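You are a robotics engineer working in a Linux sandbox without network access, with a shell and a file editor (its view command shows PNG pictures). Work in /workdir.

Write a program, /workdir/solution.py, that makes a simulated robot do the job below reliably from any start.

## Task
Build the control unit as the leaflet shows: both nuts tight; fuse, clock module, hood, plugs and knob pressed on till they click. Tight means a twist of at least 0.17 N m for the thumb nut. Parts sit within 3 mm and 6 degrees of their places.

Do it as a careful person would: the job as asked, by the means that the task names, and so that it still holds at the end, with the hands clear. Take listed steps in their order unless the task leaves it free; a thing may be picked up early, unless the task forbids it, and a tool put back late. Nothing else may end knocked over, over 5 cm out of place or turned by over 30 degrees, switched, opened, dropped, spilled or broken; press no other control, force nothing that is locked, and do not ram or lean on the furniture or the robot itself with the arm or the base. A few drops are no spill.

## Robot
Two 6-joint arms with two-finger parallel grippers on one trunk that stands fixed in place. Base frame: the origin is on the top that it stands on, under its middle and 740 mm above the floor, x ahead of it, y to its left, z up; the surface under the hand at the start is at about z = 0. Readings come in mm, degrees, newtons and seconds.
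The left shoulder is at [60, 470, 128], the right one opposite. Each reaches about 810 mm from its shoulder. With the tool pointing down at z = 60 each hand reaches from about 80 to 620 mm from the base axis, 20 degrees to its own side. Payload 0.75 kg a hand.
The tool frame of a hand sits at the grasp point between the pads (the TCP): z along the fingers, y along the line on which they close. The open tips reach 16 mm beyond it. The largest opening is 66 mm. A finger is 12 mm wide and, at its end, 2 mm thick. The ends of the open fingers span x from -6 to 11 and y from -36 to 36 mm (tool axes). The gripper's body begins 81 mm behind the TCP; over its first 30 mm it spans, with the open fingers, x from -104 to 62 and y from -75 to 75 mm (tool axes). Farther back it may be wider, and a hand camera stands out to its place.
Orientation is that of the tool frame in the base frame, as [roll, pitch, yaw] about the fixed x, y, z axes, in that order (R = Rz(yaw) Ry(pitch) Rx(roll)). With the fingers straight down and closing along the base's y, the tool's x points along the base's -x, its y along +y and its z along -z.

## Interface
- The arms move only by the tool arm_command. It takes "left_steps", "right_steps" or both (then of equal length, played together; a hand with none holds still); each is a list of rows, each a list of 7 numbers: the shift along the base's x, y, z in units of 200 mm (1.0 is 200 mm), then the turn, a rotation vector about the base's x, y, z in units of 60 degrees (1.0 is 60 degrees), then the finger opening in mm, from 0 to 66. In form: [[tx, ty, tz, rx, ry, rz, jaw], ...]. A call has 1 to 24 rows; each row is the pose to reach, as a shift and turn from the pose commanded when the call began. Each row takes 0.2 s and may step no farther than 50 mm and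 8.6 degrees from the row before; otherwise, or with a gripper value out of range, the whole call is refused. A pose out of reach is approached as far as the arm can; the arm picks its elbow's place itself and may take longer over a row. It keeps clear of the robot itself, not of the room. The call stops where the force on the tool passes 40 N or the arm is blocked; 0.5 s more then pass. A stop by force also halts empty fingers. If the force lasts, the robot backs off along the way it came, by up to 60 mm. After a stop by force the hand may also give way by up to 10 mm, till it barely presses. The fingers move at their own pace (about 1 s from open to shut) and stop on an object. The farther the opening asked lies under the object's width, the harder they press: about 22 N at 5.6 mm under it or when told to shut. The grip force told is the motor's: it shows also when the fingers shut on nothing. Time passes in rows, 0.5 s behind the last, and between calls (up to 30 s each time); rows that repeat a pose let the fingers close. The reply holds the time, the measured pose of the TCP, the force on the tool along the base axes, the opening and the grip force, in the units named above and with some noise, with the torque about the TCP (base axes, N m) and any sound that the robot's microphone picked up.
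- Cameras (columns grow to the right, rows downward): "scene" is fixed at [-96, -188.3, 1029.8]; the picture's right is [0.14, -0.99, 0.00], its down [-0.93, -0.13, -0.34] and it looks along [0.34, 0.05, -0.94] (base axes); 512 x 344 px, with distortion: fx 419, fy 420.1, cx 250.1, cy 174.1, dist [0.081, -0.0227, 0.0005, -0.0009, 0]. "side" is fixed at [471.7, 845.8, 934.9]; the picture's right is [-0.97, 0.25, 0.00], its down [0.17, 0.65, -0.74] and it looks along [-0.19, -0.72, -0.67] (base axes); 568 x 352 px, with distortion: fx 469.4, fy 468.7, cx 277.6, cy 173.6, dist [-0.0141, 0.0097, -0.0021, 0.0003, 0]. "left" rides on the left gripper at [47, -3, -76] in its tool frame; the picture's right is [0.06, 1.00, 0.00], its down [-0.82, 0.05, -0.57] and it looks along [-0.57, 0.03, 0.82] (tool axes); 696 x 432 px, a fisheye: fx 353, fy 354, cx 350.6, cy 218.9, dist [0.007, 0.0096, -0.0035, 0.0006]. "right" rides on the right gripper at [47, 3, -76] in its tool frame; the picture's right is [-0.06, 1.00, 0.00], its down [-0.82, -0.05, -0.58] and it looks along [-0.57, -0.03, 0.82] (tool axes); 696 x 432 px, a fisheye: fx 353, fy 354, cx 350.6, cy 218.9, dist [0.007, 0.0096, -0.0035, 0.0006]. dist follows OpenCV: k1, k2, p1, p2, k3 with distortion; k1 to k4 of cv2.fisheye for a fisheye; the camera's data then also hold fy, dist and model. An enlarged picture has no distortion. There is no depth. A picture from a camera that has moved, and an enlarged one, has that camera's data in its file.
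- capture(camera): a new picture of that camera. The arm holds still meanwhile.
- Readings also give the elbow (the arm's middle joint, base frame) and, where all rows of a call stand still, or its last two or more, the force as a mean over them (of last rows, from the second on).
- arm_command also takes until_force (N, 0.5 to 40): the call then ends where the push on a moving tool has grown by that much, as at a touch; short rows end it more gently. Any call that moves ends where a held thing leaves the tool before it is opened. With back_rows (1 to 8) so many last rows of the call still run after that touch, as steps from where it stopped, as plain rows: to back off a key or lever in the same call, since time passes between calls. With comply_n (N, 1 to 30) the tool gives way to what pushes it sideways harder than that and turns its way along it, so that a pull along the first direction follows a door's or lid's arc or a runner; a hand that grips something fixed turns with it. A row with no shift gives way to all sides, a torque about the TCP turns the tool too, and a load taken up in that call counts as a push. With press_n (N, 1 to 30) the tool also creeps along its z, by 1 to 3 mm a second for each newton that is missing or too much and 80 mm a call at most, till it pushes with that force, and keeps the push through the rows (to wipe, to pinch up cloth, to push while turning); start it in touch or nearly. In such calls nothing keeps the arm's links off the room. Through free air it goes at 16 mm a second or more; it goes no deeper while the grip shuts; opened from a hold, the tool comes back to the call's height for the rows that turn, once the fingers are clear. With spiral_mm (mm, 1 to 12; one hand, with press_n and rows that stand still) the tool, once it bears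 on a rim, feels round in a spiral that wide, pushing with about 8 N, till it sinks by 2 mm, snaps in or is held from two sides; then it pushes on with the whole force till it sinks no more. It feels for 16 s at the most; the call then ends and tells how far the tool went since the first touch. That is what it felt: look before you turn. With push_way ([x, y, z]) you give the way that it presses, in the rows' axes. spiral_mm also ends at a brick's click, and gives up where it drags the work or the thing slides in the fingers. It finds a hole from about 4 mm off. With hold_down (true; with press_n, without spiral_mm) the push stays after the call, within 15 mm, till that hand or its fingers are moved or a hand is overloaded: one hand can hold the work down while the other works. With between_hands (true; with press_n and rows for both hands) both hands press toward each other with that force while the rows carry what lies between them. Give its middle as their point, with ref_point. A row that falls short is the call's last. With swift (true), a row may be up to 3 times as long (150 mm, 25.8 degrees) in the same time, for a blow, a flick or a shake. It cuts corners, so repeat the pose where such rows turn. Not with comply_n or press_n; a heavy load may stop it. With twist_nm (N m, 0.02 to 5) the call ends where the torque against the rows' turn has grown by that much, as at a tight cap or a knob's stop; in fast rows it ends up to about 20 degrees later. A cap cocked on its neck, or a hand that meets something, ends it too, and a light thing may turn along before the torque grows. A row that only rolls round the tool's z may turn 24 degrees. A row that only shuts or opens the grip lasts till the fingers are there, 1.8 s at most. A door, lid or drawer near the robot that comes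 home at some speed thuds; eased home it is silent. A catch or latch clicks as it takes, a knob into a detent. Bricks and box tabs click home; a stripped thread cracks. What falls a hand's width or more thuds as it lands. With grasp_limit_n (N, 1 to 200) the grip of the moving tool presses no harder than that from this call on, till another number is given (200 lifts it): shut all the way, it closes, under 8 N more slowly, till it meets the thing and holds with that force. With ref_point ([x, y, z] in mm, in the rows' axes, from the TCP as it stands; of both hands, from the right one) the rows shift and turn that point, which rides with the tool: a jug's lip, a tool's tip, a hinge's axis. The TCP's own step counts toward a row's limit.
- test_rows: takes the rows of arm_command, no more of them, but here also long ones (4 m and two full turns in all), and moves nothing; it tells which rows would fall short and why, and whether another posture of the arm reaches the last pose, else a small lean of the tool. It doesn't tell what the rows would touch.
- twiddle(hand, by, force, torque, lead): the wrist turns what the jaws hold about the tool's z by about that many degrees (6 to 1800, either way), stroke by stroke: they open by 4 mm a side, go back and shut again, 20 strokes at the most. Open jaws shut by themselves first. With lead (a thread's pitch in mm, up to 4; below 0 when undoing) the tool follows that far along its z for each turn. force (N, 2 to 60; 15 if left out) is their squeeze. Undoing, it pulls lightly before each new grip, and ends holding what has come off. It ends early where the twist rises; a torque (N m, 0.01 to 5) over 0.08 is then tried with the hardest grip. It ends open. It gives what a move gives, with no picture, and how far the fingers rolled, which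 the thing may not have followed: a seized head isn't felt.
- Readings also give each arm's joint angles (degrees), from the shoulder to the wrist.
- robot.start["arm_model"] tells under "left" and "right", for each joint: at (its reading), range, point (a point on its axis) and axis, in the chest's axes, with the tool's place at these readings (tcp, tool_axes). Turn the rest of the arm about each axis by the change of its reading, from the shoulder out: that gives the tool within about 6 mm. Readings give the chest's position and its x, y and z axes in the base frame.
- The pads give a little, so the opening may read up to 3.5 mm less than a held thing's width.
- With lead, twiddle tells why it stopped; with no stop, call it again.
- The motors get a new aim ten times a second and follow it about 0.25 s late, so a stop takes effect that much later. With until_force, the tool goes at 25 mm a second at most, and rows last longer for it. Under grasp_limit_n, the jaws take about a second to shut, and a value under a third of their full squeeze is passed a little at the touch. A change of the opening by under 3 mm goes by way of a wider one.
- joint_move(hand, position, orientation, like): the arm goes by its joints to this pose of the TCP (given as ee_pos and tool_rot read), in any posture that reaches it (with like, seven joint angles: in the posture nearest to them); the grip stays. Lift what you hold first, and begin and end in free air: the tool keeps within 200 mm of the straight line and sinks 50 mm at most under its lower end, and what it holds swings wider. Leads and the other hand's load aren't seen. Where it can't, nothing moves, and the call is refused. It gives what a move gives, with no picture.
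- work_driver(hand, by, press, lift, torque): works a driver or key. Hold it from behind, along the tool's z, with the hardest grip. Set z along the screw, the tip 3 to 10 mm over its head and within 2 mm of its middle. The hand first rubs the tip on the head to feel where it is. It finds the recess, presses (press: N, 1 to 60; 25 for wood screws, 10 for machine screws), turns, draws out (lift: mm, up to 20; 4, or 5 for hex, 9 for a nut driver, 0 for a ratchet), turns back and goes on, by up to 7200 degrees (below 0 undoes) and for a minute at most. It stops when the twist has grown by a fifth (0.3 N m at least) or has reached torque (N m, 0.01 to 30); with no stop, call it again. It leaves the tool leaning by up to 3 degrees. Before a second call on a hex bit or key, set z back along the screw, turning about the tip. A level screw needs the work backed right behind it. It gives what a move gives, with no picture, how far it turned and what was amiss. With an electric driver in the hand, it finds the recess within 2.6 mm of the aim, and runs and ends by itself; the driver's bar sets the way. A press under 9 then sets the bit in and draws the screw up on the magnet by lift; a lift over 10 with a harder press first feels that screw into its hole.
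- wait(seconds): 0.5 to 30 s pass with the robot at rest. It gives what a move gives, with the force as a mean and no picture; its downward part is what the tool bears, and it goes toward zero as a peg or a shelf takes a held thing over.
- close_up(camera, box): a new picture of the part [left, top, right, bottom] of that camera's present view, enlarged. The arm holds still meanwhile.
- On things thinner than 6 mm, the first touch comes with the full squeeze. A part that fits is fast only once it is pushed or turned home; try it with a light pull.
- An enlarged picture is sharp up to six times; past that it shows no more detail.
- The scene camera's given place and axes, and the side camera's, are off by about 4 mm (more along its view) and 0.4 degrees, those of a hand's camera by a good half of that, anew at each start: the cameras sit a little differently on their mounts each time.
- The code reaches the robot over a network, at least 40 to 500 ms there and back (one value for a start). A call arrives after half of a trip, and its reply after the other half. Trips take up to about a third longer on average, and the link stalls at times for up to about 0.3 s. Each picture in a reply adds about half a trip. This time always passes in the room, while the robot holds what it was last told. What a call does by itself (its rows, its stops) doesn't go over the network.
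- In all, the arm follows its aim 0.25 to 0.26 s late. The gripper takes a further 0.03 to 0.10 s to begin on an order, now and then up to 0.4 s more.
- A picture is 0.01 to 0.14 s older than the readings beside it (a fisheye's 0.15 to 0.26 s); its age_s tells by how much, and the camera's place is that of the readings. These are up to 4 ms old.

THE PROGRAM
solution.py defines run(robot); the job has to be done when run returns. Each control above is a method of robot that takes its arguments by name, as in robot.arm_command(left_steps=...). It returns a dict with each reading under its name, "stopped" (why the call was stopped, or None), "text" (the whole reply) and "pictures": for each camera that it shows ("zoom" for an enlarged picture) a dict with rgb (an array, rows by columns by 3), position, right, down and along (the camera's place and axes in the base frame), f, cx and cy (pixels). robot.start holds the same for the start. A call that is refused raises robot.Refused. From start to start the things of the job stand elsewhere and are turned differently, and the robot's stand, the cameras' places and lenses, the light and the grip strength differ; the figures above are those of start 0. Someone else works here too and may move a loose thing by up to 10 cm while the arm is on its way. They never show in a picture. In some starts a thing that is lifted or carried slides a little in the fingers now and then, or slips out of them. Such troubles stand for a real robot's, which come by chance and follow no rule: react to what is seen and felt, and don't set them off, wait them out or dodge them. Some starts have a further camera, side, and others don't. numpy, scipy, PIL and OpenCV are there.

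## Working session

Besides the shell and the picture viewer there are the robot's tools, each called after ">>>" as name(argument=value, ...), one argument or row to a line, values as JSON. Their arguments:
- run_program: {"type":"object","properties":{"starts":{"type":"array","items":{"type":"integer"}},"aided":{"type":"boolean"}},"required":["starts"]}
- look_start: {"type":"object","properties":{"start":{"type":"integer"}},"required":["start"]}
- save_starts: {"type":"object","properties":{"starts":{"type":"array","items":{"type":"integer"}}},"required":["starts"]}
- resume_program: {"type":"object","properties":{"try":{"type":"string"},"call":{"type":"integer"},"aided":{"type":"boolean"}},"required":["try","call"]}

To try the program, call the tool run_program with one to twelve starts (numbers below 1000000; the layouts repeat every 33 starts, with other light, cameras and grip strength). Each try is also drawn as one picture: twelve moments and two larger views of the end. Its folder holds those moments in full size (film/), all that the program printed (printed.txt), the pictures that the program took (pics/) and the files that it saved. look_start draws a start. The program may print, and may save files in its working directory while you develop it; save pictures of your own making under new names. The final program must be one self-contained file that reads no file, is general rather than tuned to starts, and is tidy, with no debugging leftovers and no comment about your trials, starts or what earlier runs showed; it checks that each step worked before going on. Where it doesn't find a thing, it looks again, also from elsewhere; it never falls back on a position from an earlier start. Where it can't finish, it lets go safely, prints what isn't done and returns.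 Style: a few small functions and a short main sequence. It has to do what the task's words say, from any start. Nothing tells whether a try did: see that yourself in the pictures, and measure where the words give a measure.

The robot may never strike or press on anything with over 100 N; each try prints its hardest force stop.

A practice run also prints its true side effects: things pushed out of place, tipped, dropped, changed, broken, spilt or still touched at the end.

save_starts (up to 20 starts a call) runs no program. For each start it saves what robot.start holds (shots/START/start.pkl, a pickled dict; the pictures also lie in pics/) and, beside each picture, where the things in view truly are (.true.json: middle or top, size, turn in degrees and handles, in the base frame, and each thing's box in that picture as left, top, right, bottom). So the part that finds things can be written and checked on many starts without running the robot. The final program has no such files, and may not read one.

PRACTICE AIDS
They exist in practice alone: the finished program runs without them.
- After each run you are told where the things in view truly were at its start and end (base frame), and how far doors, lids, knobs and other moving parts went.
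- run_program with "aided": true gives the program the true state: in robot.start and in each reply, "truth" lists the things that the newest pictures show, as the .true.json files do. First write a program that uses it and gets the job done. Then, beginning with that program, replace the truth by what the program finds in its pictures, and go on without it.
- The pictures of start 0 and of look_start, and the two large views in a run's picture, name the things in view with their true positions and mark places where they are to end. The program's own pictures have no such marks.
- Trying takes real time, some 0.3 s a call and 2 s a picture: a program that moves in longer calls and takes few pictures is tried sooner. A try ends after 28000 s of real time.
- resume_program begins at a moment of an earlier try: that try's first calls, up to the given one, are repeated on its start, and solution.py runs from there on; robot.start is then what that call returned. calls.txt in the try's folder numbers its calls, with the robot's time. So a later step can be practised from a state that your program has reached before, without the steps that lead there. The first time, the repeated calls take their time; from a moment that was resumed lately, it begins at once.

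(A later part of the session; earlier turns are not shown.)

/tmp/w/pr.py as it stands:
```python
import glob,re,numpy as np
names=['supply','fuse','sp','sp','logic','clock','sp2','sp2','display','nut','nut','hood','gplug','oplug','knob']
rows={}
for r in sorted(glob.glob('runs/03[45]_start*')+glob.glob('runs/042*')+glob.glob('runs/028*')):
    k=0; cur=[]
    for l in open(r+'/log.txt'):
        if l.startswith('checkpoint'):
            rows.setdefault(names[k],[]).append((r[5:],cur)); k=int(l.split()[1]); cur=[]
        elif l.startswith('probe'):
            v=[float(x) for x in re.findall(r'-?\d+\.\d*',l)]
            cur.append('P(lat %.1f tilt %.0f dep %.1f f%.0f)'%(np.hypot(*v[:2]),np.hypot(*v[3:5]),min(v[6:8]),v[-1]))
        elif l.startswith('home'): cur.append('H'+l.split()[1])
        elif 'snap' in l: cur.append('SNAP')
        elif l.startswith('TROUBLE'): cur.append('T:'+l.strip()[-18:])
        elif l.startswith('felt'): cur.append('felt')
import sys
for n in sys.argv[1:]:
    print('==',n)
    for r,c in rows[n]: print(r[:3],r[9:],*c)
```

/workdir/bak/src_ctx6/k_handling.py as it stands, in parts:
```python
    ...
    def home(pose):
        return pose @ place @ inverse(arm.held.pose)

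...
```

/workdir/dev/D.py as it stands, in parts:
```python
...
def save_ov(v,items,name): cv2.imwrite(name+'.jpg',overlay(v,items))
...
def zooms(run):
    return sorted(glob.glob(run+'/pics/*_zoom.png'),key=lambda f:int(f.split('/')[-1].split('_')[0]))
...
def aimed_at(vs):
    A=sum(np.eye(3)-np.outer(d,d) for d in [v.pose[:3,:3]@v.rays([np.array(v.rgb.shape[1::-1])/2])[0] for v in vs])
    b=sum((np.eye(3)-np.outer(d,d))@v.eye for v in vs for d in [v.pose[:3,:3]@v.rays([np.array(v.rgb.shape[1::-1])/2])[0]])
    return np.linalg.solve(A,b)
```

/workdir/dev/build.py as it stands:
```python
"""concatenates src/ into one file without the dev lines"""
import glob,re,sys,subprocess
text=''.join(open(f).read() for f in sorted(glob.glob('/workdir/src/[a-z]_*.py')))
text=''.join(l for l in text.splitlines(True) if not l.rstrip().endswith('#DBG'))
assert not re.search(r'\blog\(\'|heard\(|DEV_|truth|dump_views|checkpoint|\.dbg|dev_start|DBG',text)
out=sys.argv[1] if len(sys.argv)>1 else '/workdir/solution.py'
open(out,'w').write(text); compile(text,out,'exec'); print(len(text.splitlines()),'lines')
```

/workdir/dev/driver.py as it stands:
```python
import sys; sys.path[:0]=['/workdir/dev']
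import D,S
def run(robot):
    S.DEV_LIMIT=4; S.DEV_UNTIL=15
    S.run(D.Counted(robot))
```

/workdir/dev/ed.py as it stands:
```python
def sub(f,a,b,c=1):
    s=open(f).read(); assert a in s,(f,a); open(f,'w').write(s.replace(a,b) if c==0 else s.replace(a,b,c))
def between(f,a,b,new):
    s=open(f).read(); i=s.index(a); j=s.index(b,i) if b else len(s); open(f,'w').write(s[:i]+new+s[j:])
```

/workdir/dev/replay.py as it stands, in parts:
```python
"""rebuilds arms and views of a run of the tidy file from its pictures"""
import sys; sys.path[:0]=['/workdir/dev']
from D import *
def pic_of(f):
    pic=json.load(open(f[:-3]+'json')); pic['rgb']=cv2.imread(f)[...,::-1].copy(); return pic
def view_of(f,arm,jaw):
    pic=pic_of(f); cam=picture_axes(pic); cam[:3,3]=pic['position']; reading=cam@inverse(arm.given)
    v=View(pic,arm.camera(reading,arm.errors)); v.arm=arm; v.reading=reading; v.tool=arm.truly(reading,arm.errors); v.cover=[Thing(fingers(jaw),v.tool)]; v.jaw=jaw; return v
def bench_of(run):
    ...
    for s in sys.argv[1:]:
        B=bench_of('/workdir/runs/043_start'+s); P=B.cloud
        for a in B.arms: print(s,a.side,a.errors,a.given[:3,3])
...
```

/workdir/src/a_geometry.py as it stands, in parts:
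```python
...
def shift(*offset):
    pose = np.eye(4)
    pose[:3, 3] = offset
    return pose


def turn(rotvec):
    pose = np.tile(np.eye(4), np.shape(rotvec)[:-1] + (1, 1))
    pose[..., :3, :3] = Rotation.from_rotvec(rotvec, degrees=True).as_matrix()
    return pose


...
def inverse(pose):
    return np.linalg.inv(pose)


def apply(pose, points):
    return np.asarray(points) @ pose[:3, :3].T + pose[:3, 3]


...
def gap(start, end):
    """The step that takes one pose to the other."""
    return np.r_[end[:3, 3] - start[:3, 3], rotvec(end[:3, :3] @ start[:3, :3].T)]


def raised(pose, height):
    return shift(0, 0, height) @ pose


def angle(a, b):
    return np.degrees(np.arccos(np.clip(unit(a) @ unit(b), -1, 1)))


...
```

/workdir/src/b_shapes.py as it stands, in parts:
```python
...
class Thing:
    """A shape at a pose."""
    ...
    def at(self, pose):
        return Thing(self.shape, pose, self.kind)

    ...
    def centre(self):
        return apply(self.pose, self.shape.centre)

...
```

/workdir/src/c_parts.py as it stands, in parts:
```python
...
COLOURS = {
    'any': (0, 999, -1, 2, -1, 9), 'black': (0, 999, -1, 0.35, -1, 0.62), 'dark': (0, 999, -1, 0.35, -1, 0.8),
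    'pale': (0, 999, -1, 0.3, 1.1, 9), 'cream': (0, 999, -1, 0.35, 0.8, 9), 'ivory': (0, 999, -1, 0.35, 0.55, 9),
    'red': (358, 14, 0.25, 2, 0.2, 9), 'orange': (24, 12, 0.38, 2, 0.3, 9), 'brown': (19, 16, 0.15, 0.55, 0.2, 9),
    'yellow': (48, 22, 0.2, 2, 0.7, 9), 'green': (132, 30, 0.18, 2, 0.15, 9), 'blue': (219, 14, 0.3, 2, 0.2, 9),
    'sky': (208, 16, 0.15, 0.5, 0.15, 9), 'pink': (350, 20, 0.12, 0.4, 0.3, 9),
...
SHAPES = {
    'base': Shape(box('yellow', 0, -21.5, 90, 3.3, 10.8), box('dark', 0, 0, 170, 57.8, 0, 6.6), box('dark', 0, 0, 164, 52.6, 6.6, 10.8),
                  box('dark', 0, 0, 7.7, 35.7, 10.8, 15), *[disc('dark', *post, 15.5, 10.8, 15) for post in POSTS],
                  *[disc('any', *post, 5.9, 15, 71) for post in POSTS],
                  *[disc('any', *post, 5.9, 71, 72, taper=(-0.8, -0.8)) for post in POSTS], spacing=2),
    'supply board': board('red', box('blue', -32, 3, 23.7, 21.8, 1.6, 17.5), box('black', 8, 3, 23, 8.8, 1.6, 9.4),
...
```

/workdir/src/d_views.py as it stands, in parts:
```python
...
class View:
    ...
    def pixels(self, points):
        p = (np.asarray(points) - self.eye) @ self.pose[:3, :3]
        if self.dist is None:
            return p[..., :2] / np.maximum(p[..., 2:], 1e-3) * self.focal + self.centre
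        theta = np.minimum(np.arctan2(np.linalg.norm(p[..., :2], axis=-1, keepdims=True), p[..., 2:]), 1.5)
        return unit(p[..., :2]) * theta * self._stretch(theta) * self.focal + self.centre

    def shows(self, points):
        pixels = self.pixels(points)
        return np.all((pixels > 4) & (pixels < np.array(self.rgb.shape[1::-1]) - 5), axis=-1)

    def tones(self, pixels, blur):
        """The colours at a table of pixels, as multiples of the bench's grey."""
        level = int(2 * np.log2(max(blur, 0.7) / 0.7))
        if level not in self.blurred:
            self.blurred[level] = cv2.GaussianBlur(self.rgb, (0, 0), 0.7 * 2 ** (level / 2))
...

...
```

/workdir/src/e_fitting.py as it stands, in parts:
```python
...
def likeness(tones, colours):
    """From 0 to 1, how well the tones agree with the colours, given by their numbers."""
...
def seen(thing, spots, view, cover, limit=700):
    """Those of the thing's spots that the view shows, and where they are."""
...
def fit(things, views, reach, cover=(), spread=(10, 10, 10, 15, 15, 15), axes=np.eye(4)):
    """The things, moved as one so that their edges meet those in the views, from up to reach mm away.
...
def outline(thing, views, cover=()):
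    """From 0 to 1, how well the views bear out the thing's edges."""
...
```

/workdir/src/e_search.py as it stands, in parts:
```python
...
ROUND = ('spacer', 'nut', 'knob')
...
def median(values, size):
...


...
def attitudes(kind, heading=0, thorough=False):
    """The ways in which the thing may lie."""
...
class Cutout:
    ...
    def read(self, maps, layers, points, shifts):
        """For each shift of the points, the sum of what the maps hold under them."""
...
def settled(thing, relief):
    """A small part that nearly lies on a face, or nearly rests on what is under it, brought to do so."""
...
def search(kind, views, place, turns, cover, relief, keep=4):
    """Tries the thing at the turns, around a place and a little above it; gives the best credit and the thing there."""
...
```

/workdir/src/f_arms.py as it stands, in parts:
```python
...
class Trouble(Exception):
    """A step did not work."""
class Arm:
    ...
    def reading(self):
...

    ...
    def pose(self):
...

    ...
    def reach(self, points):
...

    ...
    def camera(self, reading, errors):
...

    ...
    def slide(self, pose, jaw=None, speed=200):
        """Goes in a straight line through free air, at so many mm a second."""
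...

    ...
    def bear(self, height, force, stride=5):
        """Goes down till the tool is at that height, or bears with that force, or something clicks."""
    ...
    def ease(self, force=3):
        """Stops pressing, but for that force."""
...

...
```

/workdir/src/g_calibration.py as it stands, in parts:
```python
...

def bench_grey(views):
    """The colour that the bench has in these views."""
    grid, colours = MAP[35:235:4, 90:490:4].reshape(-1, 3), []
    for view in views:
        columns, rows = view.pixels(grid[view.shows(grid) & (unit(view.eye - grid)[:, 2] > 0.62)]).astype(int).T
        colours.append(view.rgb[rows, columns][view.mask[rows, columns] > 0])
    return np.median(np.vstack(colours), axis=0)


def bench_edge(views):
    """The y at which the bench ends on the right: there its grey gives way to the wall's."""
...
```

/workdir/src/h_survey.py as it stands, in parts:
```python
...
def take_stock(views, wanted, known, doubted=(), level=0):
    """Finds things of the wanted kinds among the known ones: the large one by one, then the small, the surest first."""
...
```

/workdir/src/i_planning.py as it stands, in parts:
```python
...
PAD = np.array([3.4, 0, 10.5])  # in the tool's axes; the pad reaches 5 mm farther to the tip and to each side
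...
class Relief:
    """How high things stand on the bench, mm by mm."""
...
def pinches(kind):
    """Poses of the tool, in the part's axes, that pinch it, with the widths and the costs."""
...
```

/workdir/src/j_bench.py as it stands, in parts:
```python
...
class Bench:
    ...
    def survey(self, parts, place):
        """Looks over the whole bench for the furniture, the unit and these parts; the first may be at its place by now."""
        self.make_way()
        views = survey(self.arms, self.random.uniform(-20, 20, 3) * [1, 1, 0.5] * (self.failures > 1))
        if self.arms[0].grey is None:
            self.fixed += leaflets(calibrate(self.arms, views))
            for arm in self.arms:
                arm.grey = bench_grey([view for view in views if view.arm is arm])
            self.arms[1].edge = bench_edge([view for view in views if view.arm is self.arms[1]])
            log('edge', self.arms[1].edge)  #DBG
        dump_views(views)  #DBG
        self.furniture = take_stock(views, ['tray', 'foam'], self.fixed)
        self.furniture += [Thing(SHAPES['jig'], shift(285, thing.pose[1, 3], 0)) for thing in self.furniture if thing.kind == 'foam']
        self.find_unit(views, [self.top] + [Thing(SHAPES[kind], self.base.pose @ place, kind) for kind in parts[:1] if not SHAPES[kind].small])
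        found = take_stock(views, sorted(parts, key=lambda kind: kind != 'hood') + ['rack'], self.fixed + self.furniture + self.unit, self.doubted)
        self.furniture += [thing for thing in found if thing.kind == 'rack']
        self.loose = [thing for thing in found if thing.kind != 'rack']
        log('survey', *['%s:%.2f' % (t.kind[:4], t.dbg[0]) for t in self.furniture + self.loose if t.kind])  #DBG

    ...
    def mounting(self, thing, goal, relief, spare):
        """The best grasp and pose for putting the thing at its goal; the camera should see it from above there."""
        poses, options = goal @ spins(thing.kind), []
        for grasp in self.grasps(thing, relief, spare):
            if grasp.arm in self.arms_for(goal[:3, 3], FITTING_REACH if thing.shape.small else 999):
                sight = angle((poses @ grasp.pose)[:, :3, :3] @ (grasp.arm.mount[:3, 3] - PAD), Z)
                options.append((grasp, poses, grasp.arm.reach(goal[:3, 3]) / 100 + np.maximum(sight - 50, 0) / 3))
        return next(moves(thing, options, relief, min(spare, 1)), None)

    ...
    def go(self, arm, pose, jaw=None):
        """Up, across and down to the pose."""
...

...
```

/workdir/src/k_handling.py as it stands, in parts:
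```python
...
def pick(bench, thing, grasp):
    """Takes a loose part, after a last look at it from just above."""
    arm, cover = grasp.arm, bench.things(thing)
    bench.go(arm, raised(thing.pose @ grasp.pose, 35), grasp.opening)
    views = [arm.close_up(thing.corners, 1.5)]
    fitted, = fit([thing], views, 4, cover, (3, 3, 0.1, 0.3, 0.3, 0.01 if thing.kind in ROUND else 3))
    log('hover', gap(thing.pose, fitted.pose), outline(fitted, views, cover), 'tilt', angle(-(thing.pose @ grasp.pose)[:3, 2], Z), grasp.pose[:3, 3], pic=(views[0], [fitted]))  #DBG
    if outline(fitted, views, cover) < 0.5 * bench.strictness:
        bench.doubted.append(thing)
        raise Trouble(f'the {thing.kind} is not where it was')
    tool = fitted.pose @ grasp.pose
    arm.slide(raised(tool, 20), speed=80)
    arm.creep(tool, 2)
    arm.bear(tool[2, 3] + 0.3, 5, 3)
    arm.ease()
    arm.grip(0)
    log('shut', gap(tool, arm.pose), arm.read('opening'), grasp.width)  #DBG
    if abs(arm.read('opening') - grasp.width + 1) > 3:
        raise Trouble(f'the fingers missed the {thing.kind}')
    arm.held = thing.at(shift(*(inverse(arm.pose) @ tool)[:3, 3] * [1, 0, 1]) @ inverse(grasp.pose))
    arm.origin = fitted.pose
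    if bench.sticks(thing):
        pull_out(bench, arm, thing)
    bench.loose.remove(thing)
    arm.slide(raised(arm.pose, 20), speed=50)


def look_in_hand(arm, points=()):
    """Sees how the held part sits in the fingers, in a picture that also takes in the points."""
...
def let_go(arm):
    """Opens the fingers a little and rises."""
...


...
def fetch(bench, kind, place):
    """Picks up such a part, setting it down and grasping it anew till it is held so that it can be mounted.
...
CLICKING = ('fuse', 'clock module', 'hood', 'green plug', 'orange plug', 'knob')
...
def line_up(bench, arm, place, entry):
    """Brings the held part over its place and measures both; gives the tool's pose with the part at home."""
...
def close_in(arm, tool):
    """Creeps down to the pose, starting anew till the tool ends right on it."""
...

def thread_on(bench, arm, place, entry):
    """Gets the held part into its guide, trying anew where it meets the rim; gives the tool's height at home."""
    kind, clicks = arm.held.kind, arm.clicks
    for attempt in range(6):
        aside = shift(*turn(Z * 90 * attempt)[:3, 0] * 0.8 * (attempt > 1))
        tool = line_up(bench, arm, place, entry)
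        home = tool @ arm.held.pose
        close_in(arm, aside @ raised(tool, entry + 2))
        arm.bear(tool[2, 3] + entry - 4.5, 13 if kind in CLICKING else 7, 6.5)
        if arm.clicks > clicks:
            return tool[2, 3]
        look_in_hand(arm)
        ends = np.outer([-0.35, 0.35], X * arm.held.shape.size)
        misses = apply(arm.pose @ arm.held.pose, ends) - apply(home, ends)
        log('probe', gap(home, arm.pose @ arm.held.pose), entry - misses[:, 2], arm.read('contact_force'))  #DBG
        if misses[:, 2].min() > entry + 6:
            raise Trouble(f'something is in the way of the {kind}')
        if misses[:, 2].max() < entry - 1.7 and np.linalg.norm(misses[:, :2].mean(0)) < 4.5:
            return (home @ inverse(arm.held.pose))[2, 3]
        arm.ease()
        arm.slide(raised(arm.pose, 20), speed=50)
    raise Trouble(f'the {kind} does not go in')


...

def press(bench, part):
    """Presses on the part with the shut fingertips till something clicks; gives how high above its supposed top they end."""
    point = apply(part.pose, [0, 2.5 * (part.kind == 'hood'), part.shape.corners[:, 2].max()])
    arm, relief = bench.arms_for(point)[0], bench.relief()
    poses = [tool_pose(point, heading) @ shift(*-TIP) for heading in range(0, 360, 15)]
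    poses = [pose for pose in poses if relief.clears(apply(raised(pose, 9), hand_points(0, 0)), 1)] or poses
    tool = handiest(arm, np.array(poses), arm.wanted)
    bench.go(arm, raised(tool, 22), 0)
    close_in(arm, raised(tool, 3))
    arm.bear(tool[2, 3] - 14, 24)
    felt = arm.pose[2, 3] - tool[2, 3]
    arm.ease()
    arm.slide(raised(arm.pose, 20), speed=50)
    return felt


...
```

```bash
cd /workdir; ls runs/043_start72/pics | grep zoom.png | head -20 | tr '\n' ' '; cat > /tmp/w/fp2.py <<'E'
import sys; sys.path[:0]=['/workdir/dev']
from replay import *
os.makedirs('/tmp/w/fo',exist_ok=True)
P=[q for q,w in zip(*pinches('fuse')[:2]) if w==18.7 and q[0,1]>0.9 and 30<angle(q[:3,2],-Z)<57]
out=[]
for s in sys.argv[1:]:
  run='/workdir/runs/043_start'+s; B=bench_of(run)
  for f in zooms(run)[8:75]:
    for a in B.arms:
        v=view_of(f,a,18)
        if np.linalg.norm(pic_of(f)['position']-(v.reading@a.given)[:3,3])>1: continue
        px=v.pixels(apply(v.tool,[PAD+[0,y,0] for y in (-7,-6,6,7)]))
        if not v.shows(apply(v.tool,[PAD])).all() or likeness(v.tones(px[None],1),np.full(4,list(COLOURS).index('red'))).mean()<.7: continue
        F=lambda t:fit([t],[v],4,spread=(2,.7,1.5,2,6,2),axes=v.tool)[0]
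        c=[Thing(SHAPES['fuse'],v.tool@inverse(q),'fuse') for q in P]
        r=[(outline(F(t),[v]),t) for t in c]; sc,e=max(r,key=lambda x:x[0])
        if sc<.62: continue
        held=inverse(v.tool)@e.pose; res=[]
        for pitch in (0,-12,12,-24,24):
            t=F(e.at(v.tool@shift(*PAD)@turn(Y*pitch)@shift(*-PAD)@held)); n=len(seen(t,t.shape.edges,v,())[1])
            res.append((outline(t,[v]),n,gap(held,inverse(v.tool)@t.pose)[4],t))
        b=max(res,key=lambda r:(r[0]-0.35)*r[1]); k=f.split('/')[-1][:-9]
        print(s,k,a.side[0],'sight %2.0f'%angle(v.eye-e.centre,e.pose[:3,2]),'z %.0f tilt %.0f'%(b[3].pose[2,3],angle(b[3].pose[:3,2],Z)),' | '.join('%.2f n%3d p%5.1f'%r[:3] for r in res),'=> %.1f'%b[2],flush=True)
        save_ov(v,[b[3]],'/tmp/w/fo/%s_%s%s'%(s,k,a.side[0]))
E
python3 /tmp/w/fp2.py 35 38 44 46 51 55 > /tmp/w/a.txt 2>&1 & python3 /tmp/w/fp2.py 62 63 65 67 72 73; wait; cat /tmp/w/a.txt
```

```text
090_zoom.png 092_zoom.png 095_zoom.png 1001_zoom.png 1004_zoom.png 1012_zoom.png 1015_zoom.png 1021_zoom.png 1027_zoom.png 1029_zoom.png 1031_zoom.png 1033_zoom.png 1036_zoom.png 1045_zoom.png 1048_zoom.png 105_zoom.png 1061_zoom.png 1067_zoom.png 1069_zoom.png 1073_zoom.png 62 270 l sight  9 z 133 tilt 25 0.78 n 51 p  6.6 | 0.29 n 61 p-12.0 | 0.76 n 52 p 13.7 | 0.18 n 96 p-22.6 | 0.71 n 51 p 15.2 => 6.6
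62 273 l sight 18 z 50 tilt 34 0.67 n 51 p  3.8 | 0.55 n 89 p -8.7 | 0.66 n 51 p  4.1 | 0.55 n102 p-20.0 | 0.76 n 52 p 24.7 => 24.7
62 291 l sight  9 z 20 tilt 2 0.87 n 51 p  8.2 | 0.65 n 53 p -6.9 | 0.86 n 51 p 11.5 | 0.74 n 90 p-19.5 | 0.84 n 51 p 15.4 => -19.5
63 154 r sight  9 z 135 tilt 27 0.76 n 53 p  6.9 | 0.40 n 53 p -9.4 | 0.74 n 53 p 14.0 | 0.22 n 98 p-23.4 | 0.63 n 51 p 18.3 => 6.9
65 181 l sight 20 z 122 tilt 6 0.66 n 61 p -0.5 | 0.51 n 97 p-12.4 | 0.47 n 51 p  6.1 | 0.53 n 99 p-17.3 | 0.54 n 52 p 21.9 => -0.5
65 181 r sight  9 z 122 tilt 4 0.70 n 51 p  8.1 | 0.65 n 65 p-13.4 | 0.61 n 34 p  9.1 | 0.64 n 65 p-13.6 | 0.51 n 51 p 14.8 => -13.4
65 185 l sight 20 z 50 tilt 7 0.74 n 61 p -0.3 | 0.57 n 93 p -9.1 | 0.57 n 51 p  5.0 | 0.46 n103 p-26.1 | 0.58 n 52 p 22.0 => -0.3
65 185 r sight 27 z 49 tilt 16 0.68 n 93 p -1.1 | 0.69 n 97 p -6.0 | 0.57 n 51 p 10.2 | 0.46 n105 p-19.6 | 0.53 n 51 p 20.1 => -6.0
65 193 l sight 20 z 23 tilt 7 0.75 n 66 p -1.2 | 0.57 n 94 p -9.2 | 0.55 n 51 p  5.2 | 0.54 n104 p-19.6 | 0.62 n 52 p 22.8 => -1.2
65 193 r sight 27 z 21 tilt 5 0.87 n 85 p  5.0 | 0.87 n 85 p  5.0 | 0.87 n 85 p  5.8 | 0.32 n114 p-26.4 | 0.59 n 51 p 22.0 => 5.0
67 213 l sight 27 z 22 tilt 28 0.63 n 87 p  5.3 | 0.44 n 98 p-14.8 | 0.46 n 51 p 16.5 | 0.46 n 57 p-24.6 | 0.53 n 52 p 24.6 => 5.3
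67 213 r sight 28 z 23 tilt 29 0.70 n 90 p  1.9 | 0.52 n 98 p -4.8 | 0.70 n 85 p  5.7 | 0.44 n 78 p-21.2 | 0.44 n 51 p 22.7 => 1.9
67 221 r sight 28 z 46 tilt 23 0.68 n 86 p  8.1 | 0.39 n103 p-13.3 | 0.61 n 51 p 12.1 | 0.49 n 98 p-17.9 | 0.49 n 36 p 28.0 => 8.1
67 228 r sight 28 z 19 tilt 22 0.62 n 66 p  8.5 | 0.44 n101 p -8.2 | 0.61 n 61 p  9.2 | 0.45 n 63 p-20.4 | 0.57 n 35 p 27.6 => 8.5
72 200 r sight  9 z 124 tilt 1 0.78 n 52 p  9.0 | 0.76 n 85 p-12.8 | 0.73 n 34 p 10.5 | 0.70 n 90 p-17.4 | 0.54 n 51 p 18.1 => -12.8
72 203 l sight 28 z 35 tilt 16 0.63 n 92 p -0.5 | 0.57 n 98 p -6.8 | 0.49 n 51 p 10.8 | 0.41 n103 p-24.1 | 0.61 n 51 p 26.9 => -0.5
72 203 r sight  9 z 50 tilt 13 0.75 n 51 p  5.1 | 0.59 n 57 p-10.9 | 0.78 n 34 p 11.3 | 0.63 n 99 p-22.5 | 0.71 n 51 p 16.1 => -22.5
72 217 r sight  9 z 20 tilt 7 0.84 n 51 p -1.4 | 0.74 n 51 p -7.9 | 0.77 n 34 p 10.9 | 0.55 n 95 p-19.5 | 0.61 n 52 p 20.3 => -1.4
72 476 r sight 19 z 21 tilt 15 0.70 n 87 p -4.0 | 0.56 n 97 p-12.5 | 0.83 n 55 p 12.5 | 0.60 n106 p-20.5 | 0.66 n 52 p 21.3 => -4.0
72 617 r sight  9 z 137 tilt 2 0.80 n 53 p  7.2 | 0.55 n 53 p -5.3 | 0.79 n 53 p 13.2 | 0.68 n100 p-22.6 | 0.71 n 52 p 17.3 => -22.6
72 620 r sight 28 z 50 tilt 2 0.81 n 97 p  2.1 | 0.50 n105 p-17.8 | 0.51 n 53 p 17.8 | 0.46 n111 p-27.7 | 0.68 n 53 p 27.2 => 2.1
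73 498 r sight  9 z 47 tilt 3 0.82 n 51 p -4.0 | 0.75 n 85 p-13.2 | 0.42 n 53 p 13.8 | 0.59 n101 p-29.7 | 0.56 n 51 p 23.8 => -13.2
35 214 r sight  9 z 138 tilt 26 0.80 n 52 p  6.0 | 0.41 n 51 p-10.8 | 0.79 n 52 p 12.1 | 0.19 n 97 p-23.9 | 0.75 n 51 p 14.2 => 6.0
35 217 r sight  9 z 50 tilt 1 0.74 n 52 p  7.0 | 0.67 n 87 p-14.7 | 0.73 n 52 p 12.6 | 0.67 n 90 p-19.1 | 0.72 n 52 p 14.3 => -19.1
38 221 r sight  9 z 123 tilt 19 0.69 n 51 p  8.8 | 0.42 n 85 p-14.5 | 0.53 n 34 p 11.2 | 0.52 n 98 p-25.5 | 0.40 n 51 p 22.1 => 8.8
38 224 r sight 28 z 48 tilt 6 0.71 n 89 p  4.3 | 0.63 n100 p -9.2 | 0.59 n 51 p 10.9 | 0.49 n109 p-28.4 | 0.61 n 51 p 24.8 => 4.3
38 233 r sight 28 z 22 tilt 6 0.84 n 90 p  4.1 | 0.71 n 99 p -5.7 | 0.84 n 61 p  7.9 | 0.64 n103 p-23.0 | 0.68 n 51 p 26.5 => 4.1
55 181 l sight 18 z 129 tilt 2 0.68 n 86 p -4.2 | 0.65 n 90 p -8.4 | 0.59 n 51 p 16.8 | 0.28 n107 p-28.9 | 0.59 n 51 p 21.6 => -4.2
55 184 l sight  8 z 52 tilt 14 0.67 n 51 p -3.2 | 0.55 n 62 p-12.3 | 0.63 n 34 p 10.0 | 0.55 n 98 p-23.8 | 0.43 n 52 p 21.9 => -23.8
55 184 r sight  7 z 49 tilt 20 0.69 n 55 p -2.4 | 0.65 n 85 p-15.9 | 0.57 n 52 p  8.3 | 0.61 n 97 p-29.3 | 0.66 n 61 p 29.6 => -29.3
55 194 l sight 18 z 24 tilt 5 0.82 n 86 p -5.0 | 0.82 n 85 p -5.5 | 0.69 n 51 p 16.5 | 0.55 n100 p-19.1 | 0.73 n 51 p 21.9 => -5.0
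```

```bash
cd /workdir; cat > /tmp/w/zt.py <<'E'
import sys; sys.path[:0]=['/workdir/dev']
from replay import *
s,a,b=sys.argv[1],int(sys.argv[2]),int(sys.argv[3])
run='/workdir/runs/043_start'+s; B=bench_of(run)
for f in zooms(run):
    k=int(f.split('/')[-1][:-9])
    if a<=k<=b:
        v=view_of(f,B.arms[1],18); t=angle(v.tool[:3,2],-Z)
        if t>20: print(s,k,v.tool[:3,3].round(),'tilt %.0f sight %.0f'%(t,angle(v.eye-apply(v.tool,PAD),Z)))
E
python3 /tmp/w/zt.py 72 130 640; python3 /tmp/w/zt.py 67 130 500
```

```text
72 189 [164. -23.  50.] tilt 45 sight 70
72 200 [268. -84. 144.] tilt 47 sight 22
72 203 [264. -46.  70.] tilt 44 sight 19
72 217 [266. -44.  41.] tilt 43 sight 18
72 450 [124. -57.  50.] tilt 55 sight 80
72 460 [239. -91. 142.] tilt 33 sight 8
72 463 [233. -51.  69.] tilt 35 sight 10
72 476 [239. -53.  43.] tilt 34 sight 9
72 609 [130. -37.  53.] tilt 35 sight 60
72 617 [238. -91. 153.] tilt 56 sight 31
72 620 [233. -52.  67.] tilt 55 sight 30
67 180 [206. -50.  52.] tilt 55 sight 80
67 192 [132. -72. 138.] tilt 35 sight 10
67 195 [123. -33.  68.] tilt 35 sight 10
67 213 [122. -31.  44.] tilt 24 sight 1
67 218 [129. -72. 142.] tilt 24 sight 1
67 221 [124. -31.  67.] tilt 24 sight 1
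67 228 [125. -33.  41.] tilt 24 sight 1
67 339 [136. -28.  69.] tilt 55 sight 80
67 349 [129. -70. 143.] tilt 36 sight 11
67 352 [124. -33.  70.] tilt 35 sight 10
67 362 [124. -30.  42.] tilt 35 sight 10
67 439 [ 305. -220.   54.] tilt 45 sight 70
67 447 [134. -12. 132.] tilt 45 sight 21
67 450 [115.  27. 112.] tilt 45 sight 20
67 464 [115.  24.  86.] tilt 44 sight 19
```

```bash
cd /workdir; python3 /tmp/w/pr.py nut hood gplug oplug knob display | grep "P(\|==" | sed 's/lat //g; s/tilt //g; s/dep //g' | awk '{printf "%s ; ", $0} /==/{print ""}' | fold -w 220
```

```text
== nut ; 
028 12 P(0.9 1 3.3 f10) H4.89 ; 028 12 P(0.8 1 2.5 f7) H5.56 ; 028 13 P(1.3 1 3.6 f8) H4.57 ; 028 13 P(0.4 0 3.3 f9) H4.84 ; 028 14 P(0.5 0 2.9 f8) H5.22 ; 028 14 P(0.4 0 2.5 f11) H5.67 ; 028 15 P(0.5 1 3.2 f8) H5.03 ; 0
28 15 P(0.7 1 2.6 f11) H5.50 ; 028 16 P(1.4 0 3.2 f8) H4.97 ; 028 16 P(1.1 1 3.3 f9) H4.83 ; 028 17 P(0.7 0 3.0 f8) H5.18 ; 028 17 P(0.9 0 3.2 f9) H5.00 ; 028 19 P(0.5 1 2.5 f7) H5.62 ; 028 19 P(0.3 0 2.7 f13) H5.47 ; 02
8 2 P(1.2 1 2.6 f8) H5.52 ; 028 2 P(1.1 1 3.3 f11) H4.88 ; 028 5 P(1.1 6 3.1 f10) H5.35 ; 028 5 P(4.2 1 1.1 f11) P(0.2 0 3.0 f7) H5.16 ; 034 20 P(0.8 0 3.2 f9) H4.99 ; 034 20 P(0.7 1 4.1 f7) H3.99 T:s not where it was ; 
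034 21 P(1.0 0 2.8 f11) H5.34 ; 034 21 P(0.9 0 3.5 f7) H4.71 ; 034 23 P(0.2 1 1.9 f9) H6.17 ; 034 23 P(0.2 1 3.2 f7) H4.85 ; 034 24 P(0.4 1 2.2 f7) H5.83 ; 034 24 P(1.7 1 2.4 f8) H5.77 ; 034 25 P(0.3 0 2.9 f9) H5.31 ; 03
4 25 T:s not where it was P(3.1 1 3.4 f7) P(0.8 1 3.2 f9) H4.95 ; 034 26 P(0.5 1 4.0 f3) H3.89 T:s not where it was ; 034 26 P(0.3 0 3.4 f13) H4.75 ; 034 27 T:s not where it was P(0.3 1 3.4 f9) H4.77 ; 034 27 P(0.6 1 2.9
 f8) H5.25 ; 034 28 P(0.1 0 3.0 f9) H5.16 ; 034 28 P(0.3 1 3.0 f8) H5.26 ; 034 29 P(0.8 0 3.5 f8) H4.63 ; 034 29 P(0.7 0 2.9 f9) H5.25 T:s not where it was ; 035 30 P(0.9 0 3.2 f11) H5.02 ; 035 30 P(0.9 0 2.9 f9) H5.29 ;
 035 31 P(1.0 2 1.9 f9) H6.00 ; 035 31 P(0.5 1 3.8 f9) H4.33 ; 035 33 P(1.4 1 3.0 f8) H5.19 ; 035 33 P(0.4 1 2.8 f9) H5.31 ; 035 36 P(0.1 0 3.4 f8) H4.77 ; 035 36 P(0.4 1 2.8 f11) H5.30 ; 035 37 P(0.2 1 2.8 f11) H5.38 ; 
035 37 P(0.6 1 2.5 f8) H5.65 ; 035 39 P(0.4 0 3.2 f8) H4.98 ; 035 39 P(0.1 1 3.0 f10) H5.07 ; 035 40 P(0.5 1 3.4 f13) H4.74 ; 035 40 P(1.3 1 3.1 f8) H5.00 ; 035 41 P(0.3 2 2.6 f7) H5.28 ; 035 41 P(0.4 1 3.5 f9) H4.65 ; 0
35 42 P(0.8 1 2.9 f8) H5.21 ; 035 42 P(0.2 0 2.2 f9) H6.00 ; 035 43 P(0.5 1 2.6 f10) H5.49 ; 035 43 P(0.4 1 3.3 f10) H4.91 ; == hood ; 
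028 12 P(1.3 0 4.0 f4) H-0.39 ; 028 13 P(0.9 1 3.0 f4) SNAP H-0.56 ; 028 14 T:w the measured one P(1.0 1 4.5 f3) SNAP H-1.73 ; 028 16 P(0.5 0 4.0 f2) SNAP H-1.08 ; 028 19 P(0.8 1 3.1 f5) SNAP H-1.00 ; 034 26 P(1.7 1 4.2 
f3) SNAP H-1.12 ; 034 27 T: to grasp the hood P(0.6 1 3.8 f3) SNAP H-1.05 ; 034 28 P(1.0 1 4.0 f2) SNAP H-0.95 ; 034 29 P(0.9 1 4.0 f3) SNAP H-0.46 ; 035 30 P(0.4 1 3.7 f2) SNAP H-0.57 ; 035 31 P(0.4 0 4.3 f3) SNAP H-1.0
6 ; 035 37 P(0.4 0 3.9 f5) SNAP H-0.46 ; 035 40 T:w the measured one P(0.9 0 3.8 f3) SNAP H-0.43 ; 035 41 P(0.9 0 5.2 f3) SNAP H-1.34 ; 035 42 P(0.3 0 4.2 f4) SNAP H-0.38 ; == gplug ; 
028 12 P(0.2 0 4.3 f7) H2.19 SNAP ; 028 13 P(0.3 2 4.0 f3) SNAP H0.50 ; 028 14 P(0.9 3 3.9 f7) SNAP H1.22 ; 028 15 P(1.2 4 4.2 f8) SNAP H0.71 ; 028 16 P(0.9 2 6.5 f9) SNAP H1.73 ; 028 17 P(1.1 3 4.5 f7) SNAP H0.31 ; 028 
19 P(0.3 2 4.6 f3) SNAP H-0.26 ; 028 2 P(1.3 3 5.9 f10) SNAP H-0.07 ; 028 5 P(0.1 2 4.0 f7) SNAP H0.62 ; 034 20 P(0.9 1 4.1 f8) SNAP H0.83 ; 034 21 P(0.8 1 5.0 f7) SNAP H0.53 ; 034 23 P(1.3 1 4.2 f5) SNAP H0.68 ; 034 24 
P(0.1 3 4.9 f3) SNAP H-0.64 ; 034 25 P(0.6 2 4.1 f8) SNAP H0.45 ; 034 26 P(1.9 3 5.8 f7) SNAP H-1.40 ; 034 27 P(1.0 1 4.5 f6) SNAP H-0.69 ; 034 28 P(1.2 0 5.1 f5) H-1.43 T:s not where it was SNAP ; 035 30 P(1.3 3 4.4 f5)
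 SNAP H-0.30 ; 035 31 P(0.7 1 5.1 f4) SNAP H0.58 ; 035 33 P(1.5 2 5.0 f4) SNAP H-0.49 ; 035 36 P(2.2 3 4.2 f8) SNAP H1.30 ; 035 37 P(0.5 1 5.3 f5) SNAP H-0.27 ; 035 39 P(2.1 4 4.0 f4) SNAP H-0.01 ; 035 40 P(1.5 2 3.8 f5)
 SNAP H0.27 ; 035 41 P(0.2 1 4.4 f6) SNAP H0.11 ; 035 42 P(2.3 2 5.2 f4) SNAP H-0.06 ; 035 43 P(0.2 1 4.3 f5) SNAP H0.01 ; == oplug ; 
028 12 P(0.1 1 4.2 f6) SNAP H0.94 ; 028 13 P(1.1 2 4.0 f-0) SNAP H0.93 ; 028 14 P(0.6 1 4.0 f8) SNAP H0.34 ; 028 15 P(1.3 4 3.9 f7) SNAP H0.57 ; 028 16 P(0.6 1 4.4 f10) SNAP H1.23 ; 028 17 P(0.2 0 5.0 f6) SNAP H0.56 ; 02
8 19 P(0.5 2 3.8 f6) SNAP H0.30 ; 028 2 P(0.8 2 4.2 f8) SNAP H0.98 ; 028 5 P(0.5 1 4.3 f7) SNAP H0.96 ; 034 20 P(1.3 4 4.2 f6) SNAP H0.45 ; 034 23 P(0.2 1 3.8 f5) SNAP H0.27 ; 034 24 P(0.3 1 3.1 f5) SNAP H0.17 ; 034 25 P
(0.6 2 4.6 f10) SNAP H1.29 ; 034 26 P(1.1 1 5.7 f10) SNAP H0.33 ; 034 27 P(0.9 1 3.7 f3) SNAP H1.43 ; 034 28 P(0.9 1 3.5 f5) SNAP H0.46 ; 034 29 P(0.5 2 5.6 f7) SNAP H-0.53 ; 035 30 P(1.4 1 5.6 f11) SNAP H0.53 ; 035 31 P
(0.5 1 4.9 f6) SNAP H0.32 ; 035 33 P(0.7 2 3.7 f7) SNAP H1.56 ; 035 36 P(0.2 2 4.2 f6) SNAP H0.52 ; 035 37 P(1.1 2 4.0 f4) SNAP H0.50 ; 035 39 P(0.9 4 5.6 f8) SNAP H-0.17 ; 035 40 P(1.1 2 4.5 f12) SNAP H1.61 ; 035 41 P(1
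.2 3 5.5 f9) SNAP H-0.04 ; 035 42 P(0.1 2 4.6 f7) SNAP H0.53 ; 035 43 P(0.5 1 4.4 f6) SNAP H0.02 ; == knob ; 
028 12 P(0.9 2 4.1 f2) SNAP H-1.31 ; 028 13 P(0.3 1 7.1 f2) SNAP H-1.08 ; 028 14 P(0.6 0 4.7 f2) SNAP H-1.68 ; 028 15 P(0.9 0 4.2 f2) SNAP H-1.85 ; 028 16 T:s not where it was P(0.4 3 4.4 f2) SNAP H-0.01 ; 028 17 P(0.7 1
 5.9 f2) SNAP H-1.39 ; 028 19 P(0.9 0 6.1 f2) SNAP H-2.33 ; 028 2 P(0.8 1 5.3 f3) SNAP H-0.67 ; 028 5 P(0.3 1 5.4 f2) SNAP H-1.40 ; 034 20 P(0.2 0 5.9 f3) SNAP H-1.89 ; 034 21 P(1.4 0 6.4 f2) SNAP H-2.09 ; 034 23 P(0.5 0
 5.1 f2) SNAP H-0.96 ; 034 24 P(2.0 1 6.5 f2) SNAP H-1.84 ; 034 25 P(0.4 2 6.0 f2) SNAP H-0.83 ; 034 26 P(1.4 2 6.3 f3) SNAP H-1.97 ; 034 27 P(0.4 1 6.6 f2) SNAP H-1.25 ; 034 28 P(0.7 1 6.1 f2) SNAP H-2.01 ; 034 29 P(0.9
 1 6.6 f1) SNAP H-2.40 ; 035 30 T: be turned upright P(1.0 0 7.6 f2) SNAP H-1.37 ; 035 31 P(0.2 2 4.5 f2) SNAP H-2.04 ; 035 33 P(0.4 0 6.8 f3) SNAP H-0.61 ; 035 36 P(2.2 5 6.3 f0) SNAP H-1.57 ; 035 37 P(0.5 1 6.2 f3) SNA
P H0.10 ; 035 39 P(0.6 0 4.9 f4) SNAP H-2.03 ; 035 40 P(2.5 0 0.9 f17) P(1.7 1 0.2 f16) P(0.4 1 0.6 f14) P(2.8 1 0.5 f13) P(2.5 1 0.6 f15) P(0.5 1 0.6 f14) T:nob does not go in P(3.8 20 1.7 f16) SNAP H4.44 ; 035 41 P(0.7
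 1 4.0 f2) SNAP H-0.99 ; 035 42 P(0.7 1 3.7 f3) SNAP H-0.96 ; 035 43 P(1.0 0 6.2 f2) SNAP H-1.51 ; == display ; 
028 12 P(0.8 0 5.7 f2) H0.76 ; 028 13 P(0.2 1 3.5 f1) H0.48 ; 028 14 T:w the measured one P(0.5 0 4.4 f2) H0.60 ; 028 15 P(0.8 3 3.9 f4) H0.24 ; 028 16 P(0.2 0 4.6 f2) H0.28 ; 028 17 T:w the measured one P(0.8 3 3.5 f5) 
H0.44 ; 028 19 P(0.9 0 4.2 f2) H-0.53 ; 028 2 P(0.4 1 3.7 f2) H-0.22 ; 028 5 P(0.6 0 4.4 f2) H0.88 ; 034 20 P(0.1 0 5.4 f2) H0.99 ; 034 21 P(0.6 0 5.7 f0) H1.10 ; 034 23 P(0.4 0 4.0 f2) H1.03 ; 034 24 P(1.0 2 4.3 f1) H0.
98 ; 034 25 P(0.4 0 4.3 f2) H0.25 ; 034 26 P(0.5 0 4.9 f1) H0.17 ; 034 27 P(0.7 0 4.7 f2) H0.00 ; 034 28 P(0.5 1 4.7 f2) H0.52 ; 034 29 P(0.3 0 5.0 f3) H-0.50 ; 035 30 P(0.7 1 4.3 f1) H0.66 ; 035 31 P(1.3 1 4.2 f3) H-0.7
0 ; 035 33 P(0.4 0 3.8 f3) H0.41 ; 035 36 P(0.3 0 5.2 f3) H0.56 ; 035 37 P(0.6 0 3.9 f2) H-0.64 ; 035 39 P(0.7 2 4.9 f2) H0.52 ; 035 40 P(1.3 1 5.8 f1) H-0.19 ; 035 41 P(0.5 1 5.3 f1) H0.23 ; 035 42 P(0.5 0 4.6 f1) H0.95
 ; 035 43 P(0.4 1 6.0 f2) H-0.23 ; 
```

```bash
cd /workdir; cat > /tmp/w/e1.py <<'E'
import sys; sys.path[:0]=['/workdir/dev']
from ed import *
K='src/k_handling.py'; J='src/j_bench.py'; H='src/h_survey.py'
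between(K,'def thread_on(','def press(', '''def misfit(arm, home):
    """Looks at the held part; gives how high its two ends stand above their home, and how far it is aside or askew."""
    look_in_hand(arm)
    pose, ends = arm.pose @ arm.held.pose, np.outer([-0.35, 0.35], X * arm.held.shape.size)
    misses = apply(pose, ends) - apply(home, ends)
    log('probe', gap(home, pose), misses[:, 2], arm.read('contact_force'))  #DBG
    return misses[:, 2], max(np.linalg.norm(misses[:, :2].mean(0)), angle(pose[:3, 2], home[:3, 2]) / 3)


def insert(arm, home, entry, slack):
    """Lowers the held part into its guide and presses it if it is one that clicks; tells whether it went in."""
    def height():
        return (home @ inverse(arm.held.pose))[2, 3]

    kind, clicks = arm.held.kind, arm.clicks
    arm.bear(height() + entry - 4.5, 13 if kind in CLICKING else 7, 6.5)
    if arm.clicks == clicks:
        ends, astray = misfit(arm, home)
        if ends.min() > entry + 6:
            raise Trouble(f'something is in the way of the {kind}')
        if ends.max() > entry - 1.7 or astray > slack:
            return False
    if kind not in CLICKING:
        arm.bear(height() + 0.5, 7, 14)
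        log('home', arm.pose[2, 3] - height(), arm.read('contact_force'))  #DBG
        return kind == 'nut' or arm.pose[2, 3] - height() < (entry - 8 if kind == 'spacer' else min(0.45 * entry, 8))
    if arm.clicks == clicks:
        arm.bear(height() - 6, 22)
    arm.bear(height() - 6, 14, 3)
    log('home', arm.pose[2, 3] - height(), arm.read('contact_force'))  #DBG
    return arm.clicks > clicks or misfit(arm, home)[1] < slack + 2


def mount(bench, kind, place, entry):
    """Fetches such a part, brings it to its place, trying anew where it meets the rim of its guide, and lets go."""
    arm, place = fetch(bench, kind, place)
    bench.brought = True
    for attempt in range(6):
        aside = shift(*turn(Z * 90 * attempt)[:3, 0] * 0.8 * (attempt > 1))
        tool = line_up(bench, arm, place, entry)
        close_in(arm, aside @ raised(tool, entry + 2))
        if insert(arm, tool @ arm.held.pose, entry, 3 + 0.4 * attempt):
            let_go(arm)
            return
        arm.ease()
        arm.slide(raised(arm.pose, max(tool[2, 3] + entry + 18 - arm.pose[2, 3], 15)), speed=50)
    raise Trouble(f'the {kind} does not go in')


''')
sub(K,'''    fitted, = fit([thing], views, 4, cover, (3, 3, 0.1, 0.3, 0.3, 0.01 if thing.kind in ROUND else 3))
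''','''    rise = 1.5 if angle(views[0].eye - thing.centre, Z) > 48 else 0.1  # only a view from the side tells its height
    fitted, = fit([thing], views, 4, cover, (3, 3, rise, 0.3, 0.3, 0.01 if thing.kind in ROUND else 3))
''')
sub(J,'''        """The best grasp and pose for putting the thing at its goal; the camera should see it from above there."""
''','''        """The best grasp and pose for putting the thing at its goal. The camera should see it from above, a fuse with its flank."""
''')
sub(J,'''                options.append((grasp, poses, grasp.arm.reach(goal[:3, 3]) / 100 + np.maximum(sight - 50, 0) / 3))
''','''                unseen = abs(sight - np.clip(sight, 27 * (thing.kind == 'fuse'), 50))
                options.append((grasp, poses, grasp.arm.reach(goal[:3, 3]) / 100 + unseen / 3))
''')
sub(J,'''            self.arms[1].edge = bench_edge(''','''            set_level(self.arms, views, take_stock(views, ['tray', 'foam', 'base', 'rack'], self.fixed))
            self.arms[1].edge = bench_edge(''')
sub('src/g_calibration.py','''def bench_grey(''','''def set_level(arms, views, things):
    """Counts heights from the bench, on which these things stand."""
    level = np.median([thing.pose[2, 3] for thing in things] or [0])
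    log('level', level, *[thing.pose[2, 3] for thing in things])  #DBG
    for arm in arms:
        arm.errors[14] -= level
    for view in views:
        view.pose, view.cover = raised(view.pose, -level), [thing.at(raised(thing.pose, -level)) for thing in view.cover]


def bench_grey(''')
E
python3 /tmp/w/e1.py; sed -n '/^def raised/,/^def /p' src/a_geometry.py; cat > /tmp/w/lv2.py <<'E'
import sys; sys.path[:0]=['/workdir/dev']
from replay import *
os.chdir('/tmp/w')
B=bench_of('/workdir/runs/043_start73')
set_level(B.arms,B.views,take_stock(B.views,['tray','foam','base','rack'],B.fixed))
print([(t.kind,t.pose[:3,3]) for t in take_stock(B.views,['tray','foam','base','rack','hood'],B.fixed)])
v=B.views[3]; print(gap(v.pose,v.arm.camera(v.reading,v.arm.errors)))
E
python3 /tmp/w/lv2.py; for r in runs/034_start* runs/035_start*; do grep -h "^hover" $r/log.txt; done | sed 's/  */ /g' | awk '{for(i=1;i<=NF;i++) if($i=="tilt") printf "%d\n", $(i+1)+0.5}' | sort -n | uniq -c | tr '\n' ';'
```

```text
def raised(pose, height):
    return shift(0, 0, height) @ pose


def angle(a, b):
[('tray', array([313.77, 138.34,   0.39])), ('foam', array([285.3 , 299.87,   1.35])), ('base', array([284.25, -47.18,  -0.6 ])), ('rack', array([ 273.17, -255.21,   -0.39])), ('hood', array([ 268.65, -440.  ,    1.8 ]))]
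[0. 0. 0. 0. 0. 0.]
    243 0;     14 1;      3 2;      1 3;      3 5;      1 6;      3 7;      4 8;      1 9;      1 10;      1 11;     27 12;      1 13;      1 17;      1 19;      1 20;      1 22;      1 23;      6 25;      1 32;     13 35;      3 38;     18 45;      1 46;      1 53;     11 55;
```

```bash
cd /workdir; cat > /tmp/w/hv.py <<'E'
import sys; sys.path[:0]=['/workdir/dev']
from replay import *
for s in sys.argv[1:]:
  run='/workdir/runs/043_start'+s; B=bench_of(run); Zs=zooms(run)[:80]; R=Relief(B.fixed)
  for i,f in enumerate(Zs):
    v=view_of(f,B.arms[1],31); t=angle(v.tool[:3,2],-Z)
    if t<28 or angle(v.eye-apply(v.tool,PAD),Z)<50 or v.tool[2,3]>60: continue
    best=[]
    for a in B.arms:
        vs=[view_of(g,a,31) for g in Zs[i-2:i]]; v=view_of(f,a,31); p=aimed_at(vs); p[2]=-4
        sc,th=search('fuse',vs,p,attitudes('fuse',thorough=True),[],R); th,=fit([th],vs,2); best.append((outline(th,vs),th,vs,v))
    sc,th,vs,v=max(best,key=lambda b:b[0])
    if sc<.7: continue
    st,=fit([settled(th,R)],vs[-1:],2,(),(2,2,.1,.3,.3,1)); o=[]
    for rise in (.1,1.5,3):
        h,=fit([st],[v],4,(),(3,3,rise,.3,.3,3)); o.append('%s o%.2f'%((h.centre-st.centre).round(1),outline(h,[v])))
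    print(s,f[-12:-9],'tilt %.0f sight %.0f'%(angle(v.tool[:3,2],-Z),angle(v.eye-st.centre,Z)),'stereo z %.1f settled %.1f'%(th.centre[2],st.centre[2]),*o,flush=True)
E
python3 /tmp/w/hv.py 35 38 44 46 51 55 > /tmp/w/a.txt 2>&1 & python3 /tmp/w/hv.py 62 63 65 67 72 73; wait; cat /tmp/w/a.txt
```

```text
65 170 tilt 45 sight 53 stereo z 4.9 settled 3.0 [-0.9  0.6  0. ] o0.77 [ 0.3 -0.1  1. ] o0.81 [ 0.4 -0.1  1.1] o0.81
67 180 tilt 55 sight 61 stereo z 2.5 settled 2.4 [-0.3  0.9  0. ] o0.88 [0.2 0.2 0.5] o0.89 [0.2 0.1 0.5] o0.89
73 486 tilt 45 sight 53 stereo z -0.3 settled 1.7 [-0.  0.  0.] o0.82 [ 0.2 -0.2  0.2] o0.83 [ 0.2 -0.2  0.2] o0.83
35 203 tilt 35 sight 47 stereo z 2.3 settled 2.4 [-0.7  1.2 -0. ] o0.82 [-0.3  0.6 -0.8] o0.82 [-0.3  0.5 -0.9] o0.82
44 169 tilt 55 sight 61 stereo z 4.3 settled 2.9 [ 0.2  0.7 -0. ] o0.89 [-0.5  1.2 -0.5] o0.90 [-0.6  1.2 -0.6] o0.90
55 170 tilt 45 sight 53 stereo z 1.8 settled 2.2 [-1.3 -0.1  0. ] o0.82 [-0.1 -0.2  0.9] o0.84 [-0.  -0.2  1. ] o0.85
```

```bash
cd /workdir; sed -i 's/thing.centre, Z) > 48 else/thing.centre, Z) > 43 else/' src/k_handling.py; python3 dev/build.py /tmp/w/sol_new.py; python3 -m pyflakes /tmp/w/sol_new.py 2>&1 | head; sed -i 's/DEV_LIMIT=4/DEV_LIMIT=5/' dev/driver.py; cp dev/driver.py solution.py
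```

```text
1942 lines
python3.13: No module named pyflakes
```

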